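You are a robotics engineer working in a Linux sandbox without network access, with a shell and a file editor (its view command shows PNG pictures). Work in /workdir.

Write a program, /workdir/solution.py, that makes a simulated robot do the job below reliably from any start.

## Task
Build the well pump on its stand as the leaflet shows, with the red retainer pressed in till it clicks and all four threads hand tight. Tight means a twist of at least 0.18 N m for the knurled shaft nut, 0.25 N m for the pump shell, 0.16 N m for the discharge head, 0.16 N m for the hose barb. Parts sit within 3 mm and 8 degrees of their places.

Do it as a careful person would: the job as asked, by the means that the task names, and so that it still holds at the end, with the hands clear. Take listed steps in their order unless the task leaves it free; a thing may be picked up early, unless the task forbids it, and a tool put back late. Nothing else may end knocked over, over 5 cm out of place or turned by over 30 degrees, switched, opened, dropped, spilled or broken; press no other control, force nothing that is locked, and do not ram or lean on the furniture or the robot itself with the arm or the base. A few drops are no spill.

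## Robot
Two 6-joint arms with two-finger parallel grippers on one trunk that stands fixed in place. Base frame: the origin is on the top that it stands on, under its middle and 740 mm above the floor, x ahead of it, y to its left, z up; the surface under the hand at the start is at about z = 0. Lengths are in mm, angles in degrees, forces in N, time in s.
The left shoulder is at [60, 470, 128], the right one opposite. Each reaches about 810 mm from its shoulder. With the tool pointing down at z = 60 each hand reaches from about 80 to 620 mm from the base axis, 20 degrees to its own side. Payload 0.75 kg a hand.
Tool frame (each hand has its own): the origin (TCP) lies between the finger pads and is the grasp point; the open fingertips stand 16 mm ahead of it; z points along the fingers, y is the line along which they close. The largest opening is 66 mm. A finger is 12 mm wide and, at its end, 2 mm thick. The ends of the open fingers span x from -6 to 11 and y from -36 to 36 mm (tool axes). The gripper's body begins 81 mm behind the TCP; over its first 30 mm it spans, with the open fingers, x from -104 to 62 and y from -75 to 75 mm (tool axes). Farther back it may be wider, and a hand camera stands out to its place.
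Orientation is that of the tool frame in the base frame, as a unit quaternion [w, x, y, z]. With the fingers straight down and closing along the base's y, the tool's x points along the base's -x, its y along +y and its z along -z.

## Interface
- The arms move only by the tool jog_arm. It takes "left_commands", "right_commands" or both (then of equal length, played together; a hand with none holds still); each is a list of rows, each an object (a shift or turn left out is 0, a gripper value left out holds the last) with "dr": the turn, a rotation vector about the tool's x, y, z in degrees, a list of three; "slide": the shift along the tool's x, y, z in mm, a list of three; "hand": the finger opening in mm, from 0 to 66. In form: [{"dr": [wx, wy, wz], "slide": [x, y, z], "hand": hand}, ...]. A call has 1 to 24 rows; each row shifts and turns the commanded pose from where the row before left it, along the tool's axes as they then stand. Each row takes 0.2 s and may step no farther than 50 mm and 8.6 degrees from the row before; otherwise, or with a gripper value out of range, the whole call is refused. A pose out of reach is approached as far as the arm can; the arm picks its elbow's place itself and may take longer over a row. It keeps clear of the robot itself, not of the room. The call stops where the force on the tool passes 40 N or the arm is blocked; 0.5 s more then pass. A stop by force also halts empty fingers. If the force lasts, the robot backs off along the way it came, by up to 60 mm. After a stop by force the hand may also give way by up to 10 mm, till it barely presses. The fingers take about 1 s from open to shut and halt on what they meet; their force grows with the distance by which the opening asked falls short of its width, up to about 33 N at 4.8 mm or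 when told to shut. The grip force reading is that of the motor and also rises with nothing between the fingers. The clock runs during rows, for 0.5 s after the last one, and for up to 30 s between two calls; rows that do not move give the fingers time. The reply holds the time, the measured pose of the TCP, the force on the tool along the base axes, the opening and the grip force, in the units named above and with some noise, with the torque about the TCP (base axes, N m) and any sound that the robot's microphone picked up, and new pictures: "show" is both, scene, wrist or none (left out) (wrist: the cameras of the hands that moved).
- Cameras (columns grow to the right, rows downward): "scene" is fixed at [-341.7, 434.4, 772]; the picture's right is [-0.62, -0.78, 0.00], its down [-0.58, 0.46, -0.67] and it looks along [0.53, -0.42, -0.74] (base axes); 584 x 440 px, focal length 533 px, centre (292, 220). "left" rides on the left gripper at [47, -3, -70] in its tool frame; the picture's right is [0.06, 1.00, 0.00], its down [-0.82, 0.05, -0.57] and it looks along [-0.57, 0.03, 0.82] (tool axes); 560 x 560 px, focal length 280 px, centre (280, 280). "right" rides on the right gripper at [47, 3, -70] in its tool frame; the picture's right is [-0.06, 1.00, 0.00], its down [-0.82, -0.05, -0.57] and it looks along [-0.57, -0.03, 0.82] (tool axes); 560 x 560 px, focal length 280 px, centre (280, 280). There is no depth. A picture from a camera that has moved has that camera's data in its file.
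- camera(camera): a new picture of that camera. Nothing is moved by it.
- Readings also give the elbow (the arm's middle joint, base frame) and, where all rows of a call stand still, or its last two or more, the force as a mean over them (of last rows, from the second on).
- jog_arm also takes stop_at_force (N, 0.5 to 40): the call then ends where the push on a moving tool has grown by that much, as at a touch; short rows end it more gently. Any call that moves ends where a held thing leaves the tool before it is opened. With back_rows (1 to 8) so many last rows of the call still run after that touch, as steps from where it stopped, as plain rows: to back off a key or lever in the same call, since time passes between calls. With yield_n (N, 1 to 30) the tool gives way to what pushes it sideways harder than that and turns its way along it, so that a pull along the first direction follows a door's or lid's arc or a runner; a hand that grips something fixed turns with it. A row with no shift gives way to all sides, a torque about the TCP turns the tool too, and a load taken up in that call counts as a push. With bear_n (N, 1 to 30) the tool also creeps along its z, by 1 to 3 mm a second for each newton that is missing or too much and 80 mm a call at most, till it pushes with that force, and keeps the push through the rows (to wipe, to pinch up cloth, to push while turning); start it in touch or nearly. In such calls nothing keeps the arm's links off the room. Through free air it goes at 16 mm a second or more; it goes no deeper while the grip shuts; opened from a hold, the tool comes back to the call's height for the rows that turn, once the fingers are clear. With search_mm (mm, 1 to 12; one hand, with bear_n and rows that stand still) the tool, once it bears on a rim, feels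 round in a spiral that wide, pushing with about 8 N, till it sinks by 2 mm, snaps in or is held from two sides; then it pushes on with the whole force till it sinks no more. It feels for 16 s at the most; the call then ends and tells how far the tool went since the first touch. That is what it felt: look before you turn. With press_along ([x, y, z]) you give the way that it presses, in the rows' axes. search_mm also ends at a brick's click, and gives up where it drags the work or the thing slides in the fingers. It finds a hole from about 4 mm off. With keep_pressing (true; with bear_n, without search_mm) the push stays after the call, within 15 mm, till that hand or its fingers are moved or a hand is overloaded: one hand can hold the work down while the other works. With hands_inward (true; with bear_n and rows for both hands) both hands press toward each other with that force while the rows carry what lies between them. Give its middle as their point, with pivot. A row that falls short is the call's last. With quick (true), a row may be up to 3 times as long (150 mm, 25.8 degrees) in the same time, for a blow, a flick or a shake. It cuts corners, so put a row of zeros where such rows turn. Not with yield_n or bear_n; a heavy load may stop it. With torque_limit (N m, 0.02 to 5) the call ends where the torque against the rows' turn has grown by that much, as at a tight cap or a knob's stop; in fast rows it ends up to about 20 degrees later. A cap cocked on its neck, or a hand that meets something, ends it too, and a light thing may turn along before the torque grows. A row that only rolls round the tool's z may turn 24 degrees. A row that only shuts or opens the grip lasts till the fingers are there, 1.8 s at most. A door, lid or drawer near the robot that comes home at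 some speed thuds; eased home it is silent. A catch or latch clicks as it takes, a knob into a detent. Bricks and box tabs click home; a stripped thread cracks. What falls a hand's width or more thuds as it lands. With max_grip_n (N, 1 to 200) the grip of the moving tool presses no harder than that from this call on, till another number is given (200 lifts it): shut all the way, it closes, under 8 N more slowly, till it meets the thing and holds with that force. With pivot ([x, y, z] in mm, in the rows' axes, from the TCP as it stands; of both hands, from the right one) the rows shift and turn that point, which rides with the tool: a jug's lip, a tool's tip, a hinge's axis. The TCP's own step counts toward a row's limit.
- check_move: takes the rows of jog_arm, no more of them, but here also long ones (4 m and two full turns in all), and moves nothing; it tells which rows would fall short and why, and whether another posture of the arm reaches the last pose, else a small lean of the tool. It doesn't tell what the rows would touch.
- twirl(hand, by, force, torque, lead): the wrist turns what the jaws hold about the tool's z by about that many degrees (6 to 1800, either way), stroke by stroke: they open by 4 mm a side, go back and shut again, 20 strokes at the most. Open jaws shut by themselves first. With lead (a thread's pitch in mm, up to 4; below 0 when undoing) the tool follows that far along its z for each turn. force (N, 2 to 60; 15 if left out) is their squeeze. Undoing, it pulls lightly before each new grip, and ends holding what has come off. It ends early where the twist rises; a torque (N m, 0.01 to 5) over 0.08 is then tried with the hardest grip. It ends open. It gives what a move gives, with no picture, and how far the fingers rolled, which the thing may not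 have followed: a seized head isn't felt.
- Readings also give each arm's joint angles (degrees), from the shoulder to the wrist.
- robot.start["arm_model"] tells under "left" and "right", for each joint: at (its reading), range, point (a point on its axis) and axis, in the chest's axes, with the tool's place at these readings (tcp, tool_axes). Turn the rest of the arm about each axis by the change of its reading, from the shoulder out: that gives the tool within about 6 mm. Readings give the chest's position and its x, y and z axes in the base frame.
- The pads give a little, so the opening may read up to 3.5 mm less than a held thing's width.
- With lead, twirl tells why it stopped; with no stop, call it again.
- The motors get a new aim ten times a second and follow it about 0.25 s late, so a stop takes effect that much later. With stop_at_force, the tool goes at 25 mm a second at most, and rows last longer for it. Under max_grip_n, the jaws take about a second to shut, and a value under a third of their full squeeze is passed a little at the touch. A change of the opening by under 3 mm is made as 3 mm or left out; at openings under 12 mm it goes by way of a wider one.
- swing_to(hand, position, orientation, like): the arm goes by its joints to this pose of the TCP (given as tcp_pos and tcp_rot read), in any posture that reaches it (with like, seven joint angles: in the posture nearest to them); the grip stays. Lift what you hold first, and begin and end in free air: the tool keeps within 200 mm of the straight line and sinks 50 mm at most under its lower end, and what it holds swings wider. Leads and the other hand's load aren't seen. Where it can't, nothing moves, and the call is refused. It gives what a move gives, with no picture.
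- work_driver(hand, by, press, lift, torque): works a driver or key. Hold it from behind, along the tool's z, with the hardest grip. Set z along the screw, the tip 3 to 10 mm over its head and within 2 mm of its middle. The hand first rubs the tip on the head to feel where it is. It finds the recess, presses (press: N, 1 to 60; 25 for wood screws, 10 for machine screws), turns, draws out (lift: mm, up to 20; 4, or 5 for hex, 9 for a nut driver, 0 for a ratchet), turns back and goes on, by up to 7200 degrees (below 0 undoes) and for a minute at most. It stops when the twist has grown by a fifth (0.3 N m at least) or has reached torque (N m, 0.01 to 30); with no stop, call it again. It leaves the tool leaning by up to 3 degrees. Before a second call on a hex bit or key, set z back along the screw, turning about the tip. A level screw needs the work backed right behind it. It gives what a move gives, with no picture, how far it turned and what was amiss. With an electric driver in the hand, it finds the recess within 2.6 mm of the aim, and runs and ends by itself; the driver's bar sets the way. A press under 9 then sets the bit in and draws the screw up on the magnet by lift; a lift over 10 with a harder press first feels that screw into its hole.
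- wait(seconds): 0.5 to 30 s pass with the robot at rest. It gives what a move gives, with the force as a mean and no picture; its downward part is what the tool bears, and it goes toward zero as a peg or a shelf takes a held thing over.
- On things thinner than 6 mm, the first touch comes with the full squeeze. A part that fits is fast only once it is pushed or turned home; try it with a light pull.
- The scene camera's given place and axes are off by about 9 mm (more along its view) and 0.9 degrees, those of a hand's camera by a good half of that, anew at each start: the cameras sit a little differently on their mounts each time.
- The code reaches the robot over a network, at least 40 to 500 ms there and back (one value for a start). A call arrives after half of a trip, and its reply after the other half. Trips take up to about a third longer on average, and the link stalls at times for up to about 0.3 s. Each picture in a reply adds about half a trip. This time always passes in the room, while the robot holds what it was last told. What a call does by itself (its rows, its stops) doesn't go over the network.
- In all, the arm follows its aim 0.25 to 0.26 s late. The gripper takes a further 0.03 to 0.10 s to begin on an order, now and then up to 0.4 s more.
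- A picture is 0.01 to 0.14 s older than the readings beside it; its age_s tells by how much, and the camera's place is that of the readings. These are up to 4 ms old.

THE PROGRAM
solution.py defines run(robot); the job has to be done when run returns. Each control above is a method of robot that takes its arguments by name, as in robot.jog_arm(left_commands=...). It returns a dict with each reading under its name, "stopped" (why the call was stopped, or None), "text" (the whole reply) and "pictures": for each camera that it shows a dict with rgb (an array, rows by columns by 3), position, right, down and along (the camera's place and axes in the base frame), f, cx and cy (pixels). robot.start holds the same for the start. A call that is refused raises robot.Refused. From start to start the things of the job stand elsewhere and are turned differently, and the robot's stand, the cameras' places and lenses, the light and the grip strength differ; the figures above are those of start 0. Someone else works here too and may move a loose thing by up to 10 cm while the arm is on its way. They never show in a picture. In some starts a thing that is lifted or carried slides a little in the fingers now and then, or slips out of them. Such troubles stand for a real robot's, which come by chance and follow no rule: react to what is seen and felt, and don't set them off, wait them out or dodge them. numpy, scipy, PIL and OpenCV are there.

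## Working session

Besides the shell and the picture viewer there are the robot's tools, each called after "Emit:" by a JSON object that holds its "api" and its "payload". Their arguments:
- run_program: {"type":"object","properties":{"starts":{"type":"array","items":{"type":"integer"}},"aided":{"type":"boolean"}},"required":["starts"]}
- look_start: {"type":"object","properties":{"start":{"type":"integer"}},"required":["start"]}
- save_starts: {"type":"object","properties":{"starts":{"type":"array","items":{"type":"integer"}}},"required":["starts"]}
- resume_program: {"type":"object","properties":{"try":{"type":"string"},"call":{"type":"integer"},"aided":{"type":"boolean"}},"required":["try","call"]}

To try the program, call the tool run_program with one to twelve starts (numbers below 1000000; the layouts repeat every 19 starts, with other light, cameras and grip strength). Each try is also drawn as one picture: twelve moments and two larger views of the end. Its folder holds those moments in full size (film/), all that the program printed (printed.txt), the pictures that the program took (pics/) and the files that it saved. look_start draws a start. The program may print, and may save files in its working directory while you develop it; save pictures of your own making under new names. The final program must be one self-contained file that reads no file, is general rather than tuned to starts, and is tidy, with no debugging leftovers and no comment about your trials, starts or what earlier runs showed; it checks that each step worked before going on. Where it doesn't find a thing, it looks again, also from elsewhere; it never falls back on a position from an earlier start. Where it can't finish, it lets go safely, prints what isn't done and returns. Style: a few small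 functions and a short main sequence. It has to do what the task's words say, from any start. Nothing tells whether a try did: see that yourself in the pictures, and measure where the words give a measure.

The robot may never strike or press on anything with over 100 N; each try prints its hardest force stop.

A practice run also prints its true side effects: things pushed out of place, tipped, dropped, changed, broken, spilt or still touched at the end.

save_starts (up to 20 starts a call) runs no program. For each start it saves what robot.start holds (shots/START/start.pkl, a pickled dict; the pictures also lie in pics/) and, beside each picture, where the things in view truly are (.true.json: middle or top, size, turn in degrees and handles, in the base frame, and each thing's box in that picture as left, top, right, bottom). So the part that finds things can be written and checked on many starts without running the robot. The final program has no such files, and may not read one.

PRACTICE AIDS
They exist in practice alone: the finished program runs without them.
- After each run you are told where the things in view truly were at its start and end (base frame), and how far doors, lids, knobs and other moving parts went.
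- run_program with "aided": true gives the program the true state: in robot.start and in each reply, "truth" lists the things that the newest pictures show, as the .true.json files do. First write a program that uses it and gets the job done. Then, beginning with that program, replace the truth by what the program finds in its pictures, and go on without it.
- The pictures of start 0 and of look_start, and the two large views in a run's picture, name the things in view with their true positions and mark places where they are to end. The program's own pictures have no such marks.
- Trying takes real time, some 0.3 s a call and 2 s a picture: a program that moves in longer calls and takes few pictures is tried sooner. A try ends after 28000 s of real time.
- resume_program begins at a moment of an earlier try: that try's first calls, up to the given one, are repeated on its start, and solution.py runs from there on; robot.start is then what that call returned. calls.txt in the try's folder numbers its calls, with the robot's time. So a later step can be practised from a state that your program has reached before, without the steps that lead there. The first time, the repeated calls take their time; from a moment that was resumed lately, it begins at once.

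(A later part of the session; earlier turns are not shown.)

```bash
cd /workdir && wc -l src/* && cat build.py && cat e5.py
```

```text
   85 src/a_head.py
  215 src/b_arm.py
  192 src/c_view.py
   91 src/d_calib.py
   97 src/e_parts.py
  149 src/f_find.py
   87 src/g_plan.py
  215 src/h_bench.py
  201 src/i_hand.py
  287 src/j_build.py
   68 src/z_dev.py
 1687 total
"""build.py final | build.py [-x extra.py] [-r RUNDIR checkpoint] [-l LAST]"""
import sys,glob,re,pickle,zlib,base64,os
def source(extra=None,final=False):
    s=''.join(open(f).read() for f in sorted(glob.glob('/workdir/src/[a-y]_*.py')))
    if final: return ''.join(l for l in s.splitlines(True) if not l.rstrip().endswith('#DBG'))
    s+=open('/workdir/src/z_dev.py').read()
    if extra: s+='\n'+open(extra).read()
    return s
if __name__=='__main__':
    A=sys.argv[1:];opt=lambda k,n=1:A[A.index(k)+1:A.index(k)+1+n] if k in A else [None]*n
    s=source(final=True) if 'final' in A else source(opt('-x')[0])+'\nrun = logged(run)\n'
    if '-l' in A: s+='LAST = %s\n'%opt('-l')[0]
    if '-r' in A:
        run,name=opt('-r',2);D=pickle.load(open(run+'/data.pkl','rb'))
        d=[d for d in D if d[1]=='state' and d[2]==name][-1];off=d[0]+sum(x[2] for x in D if x[1]=='offset')+int(opt('-o')[0] or 0)
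        s+='import zlib,base64\nOFFSET=%d\nRESUME=(%r,zlib.decompress(base64.b64decode(%r)))\n'%(off,d[2],base64.b64encode(zlib.compress(d[3])))
        print('resume at call',off)
    compile(s,'solution.py','exec');open('/workdir/solution.py','w').write(s);open('/workdir/lib.py','w').write(source())
_travel = Bench.travel
def drop(bench, arm, step):
    """carry toward the pump and let go on the way"""
    _, angle, end = fitting(bench, arm, step, arm.load.pose)
    goal = over(arm, on_pump(arm, 0, angle), bench.pump.height + 12)
    path = route(arm, arm.solve(goal), bench.obstacles(arm))
    k = int(RNG.integers(0, min(9, len(path) - 2)))
    if k: arm.follow(path[:k])
    dbg('DROP', step.kind.name, (arm.pose @ arm.load.pose)[:3, 3])
    arm.jog([{'hand': float(opening_for(step.kind))}, STILL, STILL])
def _harness(robot):
    global RNG
    bench = Bench(robot)
    RNG = np.random.default_rng(int(abs(robot.start['left_tcp_pos'][0] + robot.start['right_tcp_pos'][1]) * 10))
    take_stock(bench)
    res = []
    for i in RNG.permutation([0, 1, 2, 11, 12, 13, 14, 15, 16, 17]):
        step = LEAFLET[i]; bench.done = LEAFLET[:i]
        checkpoint(bench)
        dropped = False; ok = False
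        for mishaps in range(7):
            bench.mishaps = max(mishaps - 1, 0)
            try:
                if mishaps: recover(bench, step)
                if step.kind in bench.missing(): raise Trouble('missing')
                if dropped and step.kind in (IMPELLER, DIFFUSER):
                    others = [p for p in bench.parts if p.kind is step.kind and id(p) in known]
                    for p in others: p.kind, p.was = Kind('x', 'left', [tube(0, step.kind.shape.radius, 22)], None, None, None), p.kind
                try:
                    arm = fetch(bench, step)
                finally:
                    for p in bench.parts: p.kind = getattr(p, 'was', p.kind)
                if not dropped:
                    keepalive = list(bench.parts); known = {id(p) for p in keepalive}
                    drop(bench, arm, step); dropped = True
                    raise Trouble('dropped')
                look_at_load(arm)
                dbg('RECOVERED', step.kind.name, mishaps)
                set_down(bench, arm); ok = True
                break
            except Trouble as t:
                dbg('TROUBLE', t)
        res.append('%s %s%d' % (step.kind.name[-5:], 'ok' if ok else 'FAIL', mishaps))
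        if not ok:
            with suppress(Trouble): free_hand(bench)
    print(', '.join(res))
run = _harness
```

```bash
cd /workdir && cat src/a_head.py src/b_arm.py src/c_view.py
```

```text
"""Builds the well pump on its stand.

Each arm first calibrates itself from its own pictures. Every part is then found and measured by fitting its
outline to the hand camera's pictures, picked, measured again in the fingers, and brought onto the pump's axis.
Lengths are in mm, angles in degrees; a pose is a 4 x 4 matrix in the base frame.
"""
from collections import Counter
from contextlib import suppress
from functools import cache

import cv2
import numpy as np
from scipy.spatial.transform import Rotation

X, Y, Z = np.eye(3)
CHANCE = np.random.default_rng(0)


class Trouble(Exception):
    """A step did not work."""


# ---------------------------------------------------------------- poses

def turn(vector):
    """The pose that turns by a rotation vector."""
    T = np.eye(4)
    T[:3, :3] = cv2.Rodrigues(np.radians(np.asarray(vector, float)))[0]
    return T


def shift(vector):
    T = np.eye(4)
    T[:3, 3] = vector
    return T


def pose(position, axes):
    T = shift(position)
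    T[:3, :3] = Rotation.from_matrix(axes).as_matrix()
    return T


def inverse(T):
    return np.linalg.inv(T)


def apply(T, points):
    return np.asarray(points, float) @ T[:3, :3].T + T[:3, 3]


def turn_of(T):
    return Rotation.from_matrix(T[:3, :3]).as_rotvec(degrees=True)


def gap(A, B):
    """The shift and the turn, along the base axes, that lead from pose A to pose B."""
    return np.r_[B[:3, 3] - A[:3, 3], turn_of(B @ inverse(A))]


def nudged(T, step):
    """T shifted and turned about its own origin, along the base axes."""
    return shift(T[:3, 3] + step[:3]) @ turn(step[3:]) @ shift(-T[:3, 3]) @ T


def tool(position, yaw, pitch=0.0):
    """The tool pointing down, its camera facing the way of yaw, the fingers swung that way by pitch."""
    return shift(position) @ turn(Z * yaw) @ turn(Y * (180 - pitch))


def wrap(angle, period=360.0):
    return (angle + period / 2) % period - period / 2


def length(vector):
    return np.linalg.norm(vector, axis=-1)


def tilt_of(T):
    return np.degrees(np.arccos(np.clip(T[2, 2], -1, 1)))


def yaw_of(vector):
    return np.degrees(np.arctan2(vector[1], vector[0]))


# ---------------------------------------------------------------- arms

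STIFFNESS = np.array([1.15, 3.3, 3.4, 1.15, 1.75, 0.3])   # N m per degree
PADS = np.array([3, 0, 11.0])   # where the fingers hold a thing, tool frame
FULL_OPEN = 66.0
STILL = {'slide': [0, 0, 0]}


class Arm:
    """One arm. Its true joint angles are the read ones plus offsets that calibrate() finds."""

    def __init__(self, robot, side):
        self.robot, self.side = robot, side
        self.sign = 1 if side == 'left' else -1
        model = robot.start['arm_model'][side]
        points = np.array(model['point'] + [model['tcp']]) + robot.start['chest position'][2] * Z
        self.shoulder = points[1]
        self.links = length(np.diff(points[[1, 3, 5, 7]], axis=0))
        self.offsets, self.mount_error = np.zeros(6), np.eye(4)
        self.lag, self.push = np.zeros((2, 6))  # the command's lead for friction and for pressing
        self.load = None    # the part in the fingers, its pose in the tool frame
        self.stand, self.table, self.spots = np.eye(4), None, []    # the stand, the table's colour and its even spots
        self.heard = ''
        self.read(robot.start)
        self.command = self.angles - self.sag(self.angles)

    def chain(self, angles):
        """The poses of the elbow, the wrist and the tool."""
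        upper, fore, hand = (shift(Z * link) for link in self.links)
        elbow = shift(self.shoulder) @ turn(Z * angles[0]) @ turn(Y * angles[1]) @ upper
        wrist = elbow @ turn(Y * angles[2]) @ fore
        return elbow, wrist, wrist @ turn(Z * angles[3]) @ turn(Y * angles[4]) @ turn(Z * angles[5]) @ hand

    def forward(self, angles):
        return self.chain(angles)[2]

    def solve(self, T):
        """The joint angles for a tool pose, elbow up; beyond reach the arm is stretched."""
        upper, fore, hand = self.links
        wrist = T[:3, 3] - hand * T[:3, 2] - self.shoulder
        span = np.clip(length(wrist), abs(upper - fore) + 0.01, upper + fore - 0.01)
        bend = np.arccos((span ** 2 - upper ** 2 - fore ** 2) / (2 * upper * fore))
        lean = np.arctan2(length(wrist[:2]), wrist[2]) - np.arctan2(fore * np.sin(bend), upper + fore * np.cos(bend))
        arm = np.r_[yaw_of(wrist), np.degrees([lean, bend])]
        R = (turn(Z * arm[0]) @ turn(Y * (arm[1] + arm[2]))).T @ T
        return np.r_[arm, yaw_of(R[:, 2]), tilt_of(R), yaw_of([-R[2, 0], R[2, 1]])]

    @staticmethod
    def sag(angles):
        """How far the shoulder and the elbow give way under the arm's weight."""
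        upper, fore = np.sin(np.radians([angles[1], angles[1] + angles[2]]))
        return np.array([0, 0.75 * upper + 0.55 * fore, 0.65 * fore, 0, 0, 0])

    def stiction(self, angles):
        """How far each joint trails its command; the shoulder the more, the more it bears."""
        return np.array([0.25, 0.15 + 0.55 * abs(self.sag(angles)[1]), 0.46, 0.16, 0.16, 0.3])

    def read(self, reply):
        w, x, y, z = reply[self.side + '_tcp_rot']
        read = pose(reply[self.side + '_tcp_pos'], Rotation.from_quat([x, y, z, w]).as_matrix())
        self.angles = self.solve(read)
        self.width = reply[self.side + '_width']
        self.reply = reply

    @property
    def posture(self):
        return self.angles + self.offsets

    @property
    def pose(self):
        return self.forward(self.posture)

    def give(self, angles):
        """For each newton that the fingers press down with: how far each joint gives way, and how far they do."""
        heights = [apply(self.forward(angles + step), PADS)[2] for step in np.vstack([np.zeros(6), 0.1 * np.eye(6)])]
        drop = (heights[0] - np.array(heights[1:])) / 0.1
        joints = np.degrees(drop) / 1000 / STIFFNESS
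        return joints, joints @ drop

    def rows(self, path, force=0.0):
        """The rows for a path of true joint angles, each joint led ahead by what it trails and gives way."""
        rows, last = [], self.posture
        for angles in path:
            moving = abs(angles - last) > 0.04
            self.lag = np.where(moving, self.stiction(angles) * np.sign(angles - last), self.lag)
            last = np.where(moving, angles, last)
            aim = np.where(moving, angles - self.offsets - self.sag(angles) + self.lag, self.command - self.push)
            self.push = force * self.give(angles)[0] if force else np.zeros(6)
            rows += self.rows_to(aim + self.push)
        return rows

    def rows_to(self, command):
        """The row that leads the command to these angles, or several where one would be too long."""
        move = inverse(self.forward(self.command)) @ self.forward(command)
        if length(move[:3, 3]) > 49 or length(turn_of(move)) > 8.4:
            return self.rows_to((self.command + command) / 2) + self.rows_to(command)
        self.command = command
        return [{'slide': move[:3, 3].tolist(), 'dr': turn_of(move).tolist()}]

    def forget_command(self):
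        self.command, self.lag, self.push = self.angles, np.zeros(6), np.zeros(6)

    def learn_command(self, joints=True):
        """Takes it that nothing but their friction and weight keeps these joints from their command."""
        self.command = np.where(joints, self.angles - self.sag(self.angles) + self.lag, self.command)
        self.push = np.zeros(6)

    def jog(self, rows, look=False, **options):
        """Plays rows. Returns False if they were cut short."""
        for first in range(0, len(rows), 24):
            show = 'wrist' if look and first + 24 >= len(rows) else 'none'
            try:
                reply = self.robot.jog_arm(**{self.side + '_commands': rows[first:first + 24]}, show=show, **options)
            except self.robot.Refused as refusal:
                self.forget_command()
                raise Trouble('a move was refused (%s)' % refusal) from refusal
            self.read(reply)
            self.heard += str(reply.get('heard') or '')
            if reply.get('heard'): dbg('SOUND', reply['heard'])  #DBG
            if reply['stopped'] or 'out of reach' in reply['text']:
                dbg('CUT', self.side, [l for l in reply['text'].split('\n') if 'stopped' in l or 'reach' in l])  #DBG
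                self.forget_command()
                if self.load and 'left the tool' in (reply['stopped'] or ''):
                    raise Trouble('the %s slipped out of the fingers' % self.load.kind.name)
                return False
        return True

    def line(self, *poses, step=30.0):
        """Joint angles along straight lines through the poses."""
        path = []
        for start, end in zip((self.pose,) + poses, poses):
            way = gap(start, end)
            count = int(np.ceil(max(length(way[:3]) / step, length(way[3:]) / 6, 0.01)))
            path += [self.solve(nudged(start, way * (k + 1) / count)) for k in range(count)]
        return path

    def sweep(self, end, start=None, fine=1):
        """Joint angles on the direct way to other joint angles."""
        start = self.posture if start is None else start
        probes = [self.forward(angles) for angles in np.linspace(start, end, 9)]
        steps = np.array([gap(a, b) for a, b in zip(probes, probes[1:])])
        count = int(np.ceil(8 * fine * max(length(steps[:, :3]).max() / 38, length(steps[:, 3:]).max() / 7, 0.01)))
        return list(np.linspace(start, end, count + 1)[1:])

    def follow(self, path, hand=None, look=False):
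        """Moves through free air, and learns from where the joints come to rest how far they are off their command."""
        before, rows = self.angles, self.rows(path) + [STILL] * (1 + look)
        if hand is not None:
            rows[0] = dict(rows[0], hand=float(hand))
        if not self.jog(rows, look):
            raise Trouble('the %s arm was held up' % self.side)
        moved = self.angles - before
        self.learn_command((moved * np.sign(self.lag) > 0.15) | (abs(moved) > 2))

    def go(self, *poses, step=30.0, **options):
        self.follow(self.line(*poses, step=step), **options)

    def feel(self, T, force=0.0, step=3.0, **options):
        """Moves slowly to a pose while the fingers may touch something, or press down on it with a force."""
        return self.jog(self.rows(self.line(T, step=step), force) + [STILL] * 2, **options)

    def trim(self, T, point=(0, 0, 0), tolerance=(1, 1, 4), tries=4):
        """Brings a point of the tool to where it is at T. Small steps are left to the wrist, which sticks least."""
        def miss(angles):
            there = self.forward(angles)
            return np.r_[(apply(T, point) - apply(there, point)) / tolerance, gap(there, T)[3:] * 0.3]

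        for _ in range(tries):
            angles = self.posture
            dbg('trim', miss(angles)[:3] * tolerance, gap(self.pose, T)[3:])  #DBG
            if length(miss(angles)[:3]) < 1:
                return
            J = np.array([miss(angles) - miss(angles + d) for d in np.eye(6)[3:]]).T
            angles[3:] += np.linalg.lstsq(J, miss(angles), rcond=None)[0]
            self.follow([angles if length(miss(angles)) < 0.8 else self.solve(T)])

    def settle(self, force=0.0):
        """Lets the arm rest where it is, pressing down with this force and no more."""
        self.lag, self.push = np.zeros(6), force * self.give(self.angles)[0]
        steps = np.linspace(self.command, self.angles - self.sag(self.angles) + self.push, 4)[1:]
        self.jog([row for command in steps for row in self.rows_to(command)] + [STILL])

    def roll(self, angle, sink=0.0, **options):
        """Turns the last joint alone, while the tool goes ahead by sink. Returns False if that was cut short."""
        count = int(abs(angle) / 23.5) + 1
        self.command = self.solve(self.forward(self.command) @ shift(Z * sink) @ turn(Z * angle))
        return self.jog([{'dr': [0, 0, angle / count], 'slide': [0, 0, sink / count]}] * count + [STILL] * 2, **options)

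    def grip(self, opening, force=200):
        self.jog([{'hand': float(opening)}, STILL], max_grip_n=force)

    @property
    def pressure(self):
        """The force with which the tool presses down."""
        return self.reply[self.side + '_contact_force'][2]

    @property
    def twist(self):
        """The torque with which the tool turns clockwise, seen from above."""
        return self.reply[self.side + '_ft_torque'][2]

    @property
    def clicked(self):
        """Whether a catch was heard to take, and not to come out again."""
        return max(self.heard.rfind('snap'), self.heard.rfind('click')) > self.heard.rfind('pop')

    def shot(self):
        """The joint angles, the opening and the hand camera's picture of this moment."""
        if self.side not in self.reply.get('pictures', {}):
            self.reply = dict(self.reply, pictures=self.robot.camera(camera=self.side)['pictures'])
        return self.angles, self.width, self.reply['pictures'][self.side]

    def look(self):
        return View(self, *self.shot())

# ---------------------------------------------------------------- seeing

FAINT = 0.03    # the change of log colour per pixel at an edge that just counts


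def camera_of(picture):
    return pose(picture['position'], np.array([picture['right'], picture['down'], picture['along']]).T)


def finger_corners(width, side):
    """The corners of one finger in the tool frame."""
    return np.array([[3 + along * (5 + 0.3 * back), side * (width / 2 + 0.08 * back + out * 0.2 * back), 15.5 - back]
                     for back in (0, 72) for along in (-1, 1) for out in (0, 1)])


class View:
    """A hand camera's picture with the camera's true pose."""

    def __init__(self, arm, angles, width, picture):
        self.tool = arm.forward(angles + arm.offsets)
        self.camera = self.tool @ arm.mount_error @ inverse(arm.forward(angles)) @ camera_of(picture)
        self.eye, self.f = self.camera[:3, 3], picture['f']
        self.centre = np.array([picture['cx'], picture['cy']]) - 0.5
        self.rgb = picture['rgb']  #DBG
        smooth = cv2.GaussianBlur(picture['rgb'].astype(np.float32), (0, 0), 0.7)
        red, green, blue = np.log(smooth + 40).transpose(2, 0, 1)
        self.colour = np.dstack([(red + green + blue) / 3, 2 * (red - green), 2 * (green - blue)])
        right, down = (cv2.Sobel(self.colour, -1, *order, ksize=1, scale=0.5) for order in ((1, 0), (0, 1)))
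        doubled = np.dstack([(right ** 2 - down ** 2).sum(2), 2 * (right * down).sum(2)])
        strength = np.sqrt(length(doubled))[..., None] + 1e-6
        self.edges = doubled / strength     # as long as the edge is strong, at twice the angle of its normal
        self.soft_edges = cv2.GaussianBlur(self.edges / (strength + FAINT), (0, 0), 1.2)
        self.clear = np.pad(np.ones(np.subtract(red.shape, 8), np.float32), 4)
        for side in (-1, 1):
            self.cover(apply(self.tool, finger_corners(width, side)))

    def cover(self, points):
        """Leaves out what lies behind a thing with these corners."""
        hull = cv2.convexHull(self.project(points).round().astype(np.int32))
        cv2.fillConvexPoly(self.clear, hull, 0)
        cv2.polylines(self.clear, [hull], True, 0, 7)

    def project(self, points):
        local = (points - self.eye) @ self.camera[:3, :3]
        return local[..., :2] / np.maximum(local[..., 2:], 1) * self.f + self.centre


def sample(image, pixels, kind=cv2.INTER_LINEAR):
    flat = np.clip(pixels, -9, 9999).astype(np.float32).reshape(-1, pixels.shape[-2], 2)
    return cv2.remap(image, flat, None, kind).reshape(pixels.shape[:-1] + image.shape[2:])


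def edge_across(edges, normals):
    """How strongly the picture changes along the normals, and not across them."""
    x, y = normals[..., 0], normals[..., 1]
    return edges[..., 0] * (x * x - y * y) + edges[..., 1] * (2 * x * y)


def circle(radius, height, count):
    angles = np.arange(count) * 2 * np.pi / count
    return np.c_[radius * np.cos(angles), radius * np.sin(angles), np.full(count, height)]


def segments(starts, ends, count):
    """Points on straight edges, each with its edge's direction."""
    ways = np.asarray(ends, float) - starts
    shares = (np.arange(count) + 1)[:, None, None] / (count + 1)
    return np.c_[(starts + shares * ways).reshape(-1, 3), np.tile(ways / length(ways)[:, None], (count, 1))]


def polygon(corners, count):
    return segments(corners, np.roll(corners, -1, axis=0), count)


class Wire:
    """A shape of nothing but edges."""

    def __init__(self, marks):
        self.marks = marks

    def outline(self, eye):
        return self.marks[:, :3], self.marks[:, 3:]


class Shape:
    """A solid of revolution about z, from closed profiles of (radius, height), with straight edges if it has any.

    Cores hide what lies behind them, but show no edges of their own.
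    """

    def __init__(self, profiles, edges=np.zeros((0, 6)), cores=()):
        self.profiles = [np.array(profile, float) for profile in profiles]
        corners = np.vstack(self.profiles)
        self.radius, self.height = corners.max(0)
        self.solid = np.zeros((int(4 * self.height) + 160, 4 * 52), np.uint8)    # its half section, 4 cells to the mm
        for profile in self.profiles + [np.array(core) for core in cores]:
            cv2.fillPoly(self.solid, [(4 * profile + (0, 4)).round().astype(np.int32)], 1)
        levels = np.linspace(corners[:, 1].min() + 0.5, self.height - 0.5, int(self.height / 7) + 3)
        radii = [self.solid[int(4 * z) + 4].nonzero()[0].max(initial=0) / 4 for z in levels]
        self.hull = np.vstack([circle(r, z, 14) for r, z in zip(radii, levels)])
        self.solid = cv2.erode(self.solid, np.ones((3, 3), np.uint8))
        rings = np.vstack([circle(r, z, int(14 + 1.6 * r)) for r, z in np.unique(corners, axis=0) if r > 0])
        self.marks = np.vstack([np.c_[rings, np.cross(Z, rings) / length(rings[:, :2])[:, None]], edges])
        self.walls = np.array([(a[0], z) for profile in self.profiles for a, b in zip(profile, profile[1:])
                               if a[0] == b[0] > 0 and b[1] > a[1] for z in np.arange(a[1] + 1.5, b[1] - 1, 2)])

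    def outline(self, eye):
        """The points of the edges and the contour that an eye at this place sees, with their directions."""
        radius, height = self.walls.T
        half = np.arccos(np.minimum(radius / (length(eye[:2]) + 1e-9), 1))
        contour = [np.c_[radius * np.cos(a), radius * np.sin(a), height, np.tile(Z, (len(a), 1))][half > 0.1]
                   for a in (np.arctan2(eye[1], eye[0]) + half, np.arctan2(eye[1], eye[0]) - half)]
        marks = np.vstack([self.marks] + contour)
        sight = (eye - marks[:, :3]) / length(eye - marks[:, :3])[:, None]
        probes = marks[:, None, :3] + sight[:, None] * np.geomspace(1, 2 * self.radius + self.height, 100)[:, None]
        hidden = sample(self.solid, 4 * np.stack([length(probes[..., :2]), probes[..., 2] + 1], -1)).any(1)
        return marks[~hidden, :3], marks[~hidden, 3:]


def sightings(shape, T, views):
    """For each view that shows the shape at T: its edge points from T's origin, and their normals in the picture."""
    for view in views:
        points, directions = shape.outline(apply(inverse(T), view.eye))
        points, directions = points @ T[:3, :3].T, directions @ T[:3, :3].T
        pixels = view.project(points + T[:3, 3])
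        along = view.project(points + T[:3, 3] + 0.1 * directions) - pixels
        seen = sample(view.clear, pixels[None])[0] > 0.9
        if seen.sum() > 12:
            yield view, points[seen], (along[:, ::-1] * (1, -1) / (length(along)[:, None] + 1e-9))[seen]


def own_axes(T):
    return np.kron(np.eye(2), T[:3, :3])


def search(shape, T, views, spread, rounds=5, count=400):
    """The pose, within spread of T along and about its own axes, at which the shape's edges fit the pictures best."""
    for stage in range(rounds):
        seen = list(sightings(shape, T, views))
        if not seen:
            break
        middle = np.vstack([points for _, points, _ in seen]).mean(0)
        steps = (CHANCE.uniform(-1, 1, (count // (1 + stage), 6)) * spread * 0.55 ** stage) @ own_axes(T).T
        steps[0] = 0
        turns = Rotation.from_rotvec(steps[:, 3:], degrees=True).as_matrix()
        steps[:, :3] += middle - turns @ middle
        score = 0
        for view, points, normals in seen:
            some = slice(0, None, 1 + len(points) // 90)
            pixels = view.project(points[some] @ turns.transpose(0, 2, 1) + (T[:3, 3] + steps[:, :3])[:, None])
            score += edge_across(sample(view.soft_edges, pixels), normals[some]).sum(1) * some.step
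        T = nudged(T, steps[score.argmax()])
    return T


def refine(shape, T, views, spread):
    """Draws the shape's edges onto the nearest ones of the pictures; spread tells how far T may be off.

    Returns the pose and the share of the edges that were found.
    """
    start, support = T, 0.0
    for reach in (3.0, 2.0, 1.5, 1.2, 1.0):
        offsets = np.linspace(-2, 2, 21) * reach
        normal = own_axes(start) * np.maximum(spread, 1e-3) ** -2.0 @ own_axes(start).T
        pull, found = -normal @ gap(start, T), []
        for view, points, normals in sightings(shape, T, views):
            pixels = view.project(points + T[:3, 3])
            probes = pixels[:, None] + offsets[:, None] * normals[:, None]
            edge = edge_across(sample(view.edges, probes, cv2.INTER_CUBIC), normals[:, None])
            peaks = np.pad((edge[:, 1:-1] >= edge[:, :-2]) & (edge[:, 1:-1] > edge[:, 2:]), ((0, 0), (1, 1)))
            rank = peaks * np.tanh(edge / FAINT) / (1 + (offsets / reach) ** 2) ** 2
            best = np.clip(rank.argmax(1), 1, 19)
            low, top, high = (edge[np.arange(len(best)), best + k] for k in (-1, 0, 1))
            miss = offsets[best] + 0.1 * reach * np.clip((high - low) / np.maximum(2 * top - low - high, 1e-6), -1, 1)
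            weight = np.maximum(rank.max(1), 0) / (2 * reach) ** 2
            moves = np.concatenate([np.broadcast_to(np.eye(3)[:, None], (3, len(points), 3)),
                                    np.cross(np.eye(3)[:, None], points) * np.pi / 180])
            J = ((view.project(points + T[:3, 3] + 0.01 * moves) - pixels) * normals).sum(-1).T * 100
            normal, pull = normal + J.T @ (J * weight[:, None]), pull + J.T @ (weight * miss)
            found.append(rank.max(1))
        if found:
            T, support = nudged(T, np.linalg.solve(normal, pull)), np.concatenate(found).mean()
    return T, support


def measure(shape, T, views, play, lean):
    """Fits a round shape that is most likely close to T, but may be off by as much as play and lean."""
    close = refine(shape, search(shape, T, views, [3, 3, 3, 0, 0, 0]), views, [1.5, 1.5, 1, 2, 2, 0])
    wide = search(shape, T, views, [play, play, play, lean, lean, 0], rounds=6, count=4000)
    wide = refine(shape, wide, views, [2, 2, 2, 4, 4, 0])
    return wide if wide[1] > close[1] + 0.04 else close
```

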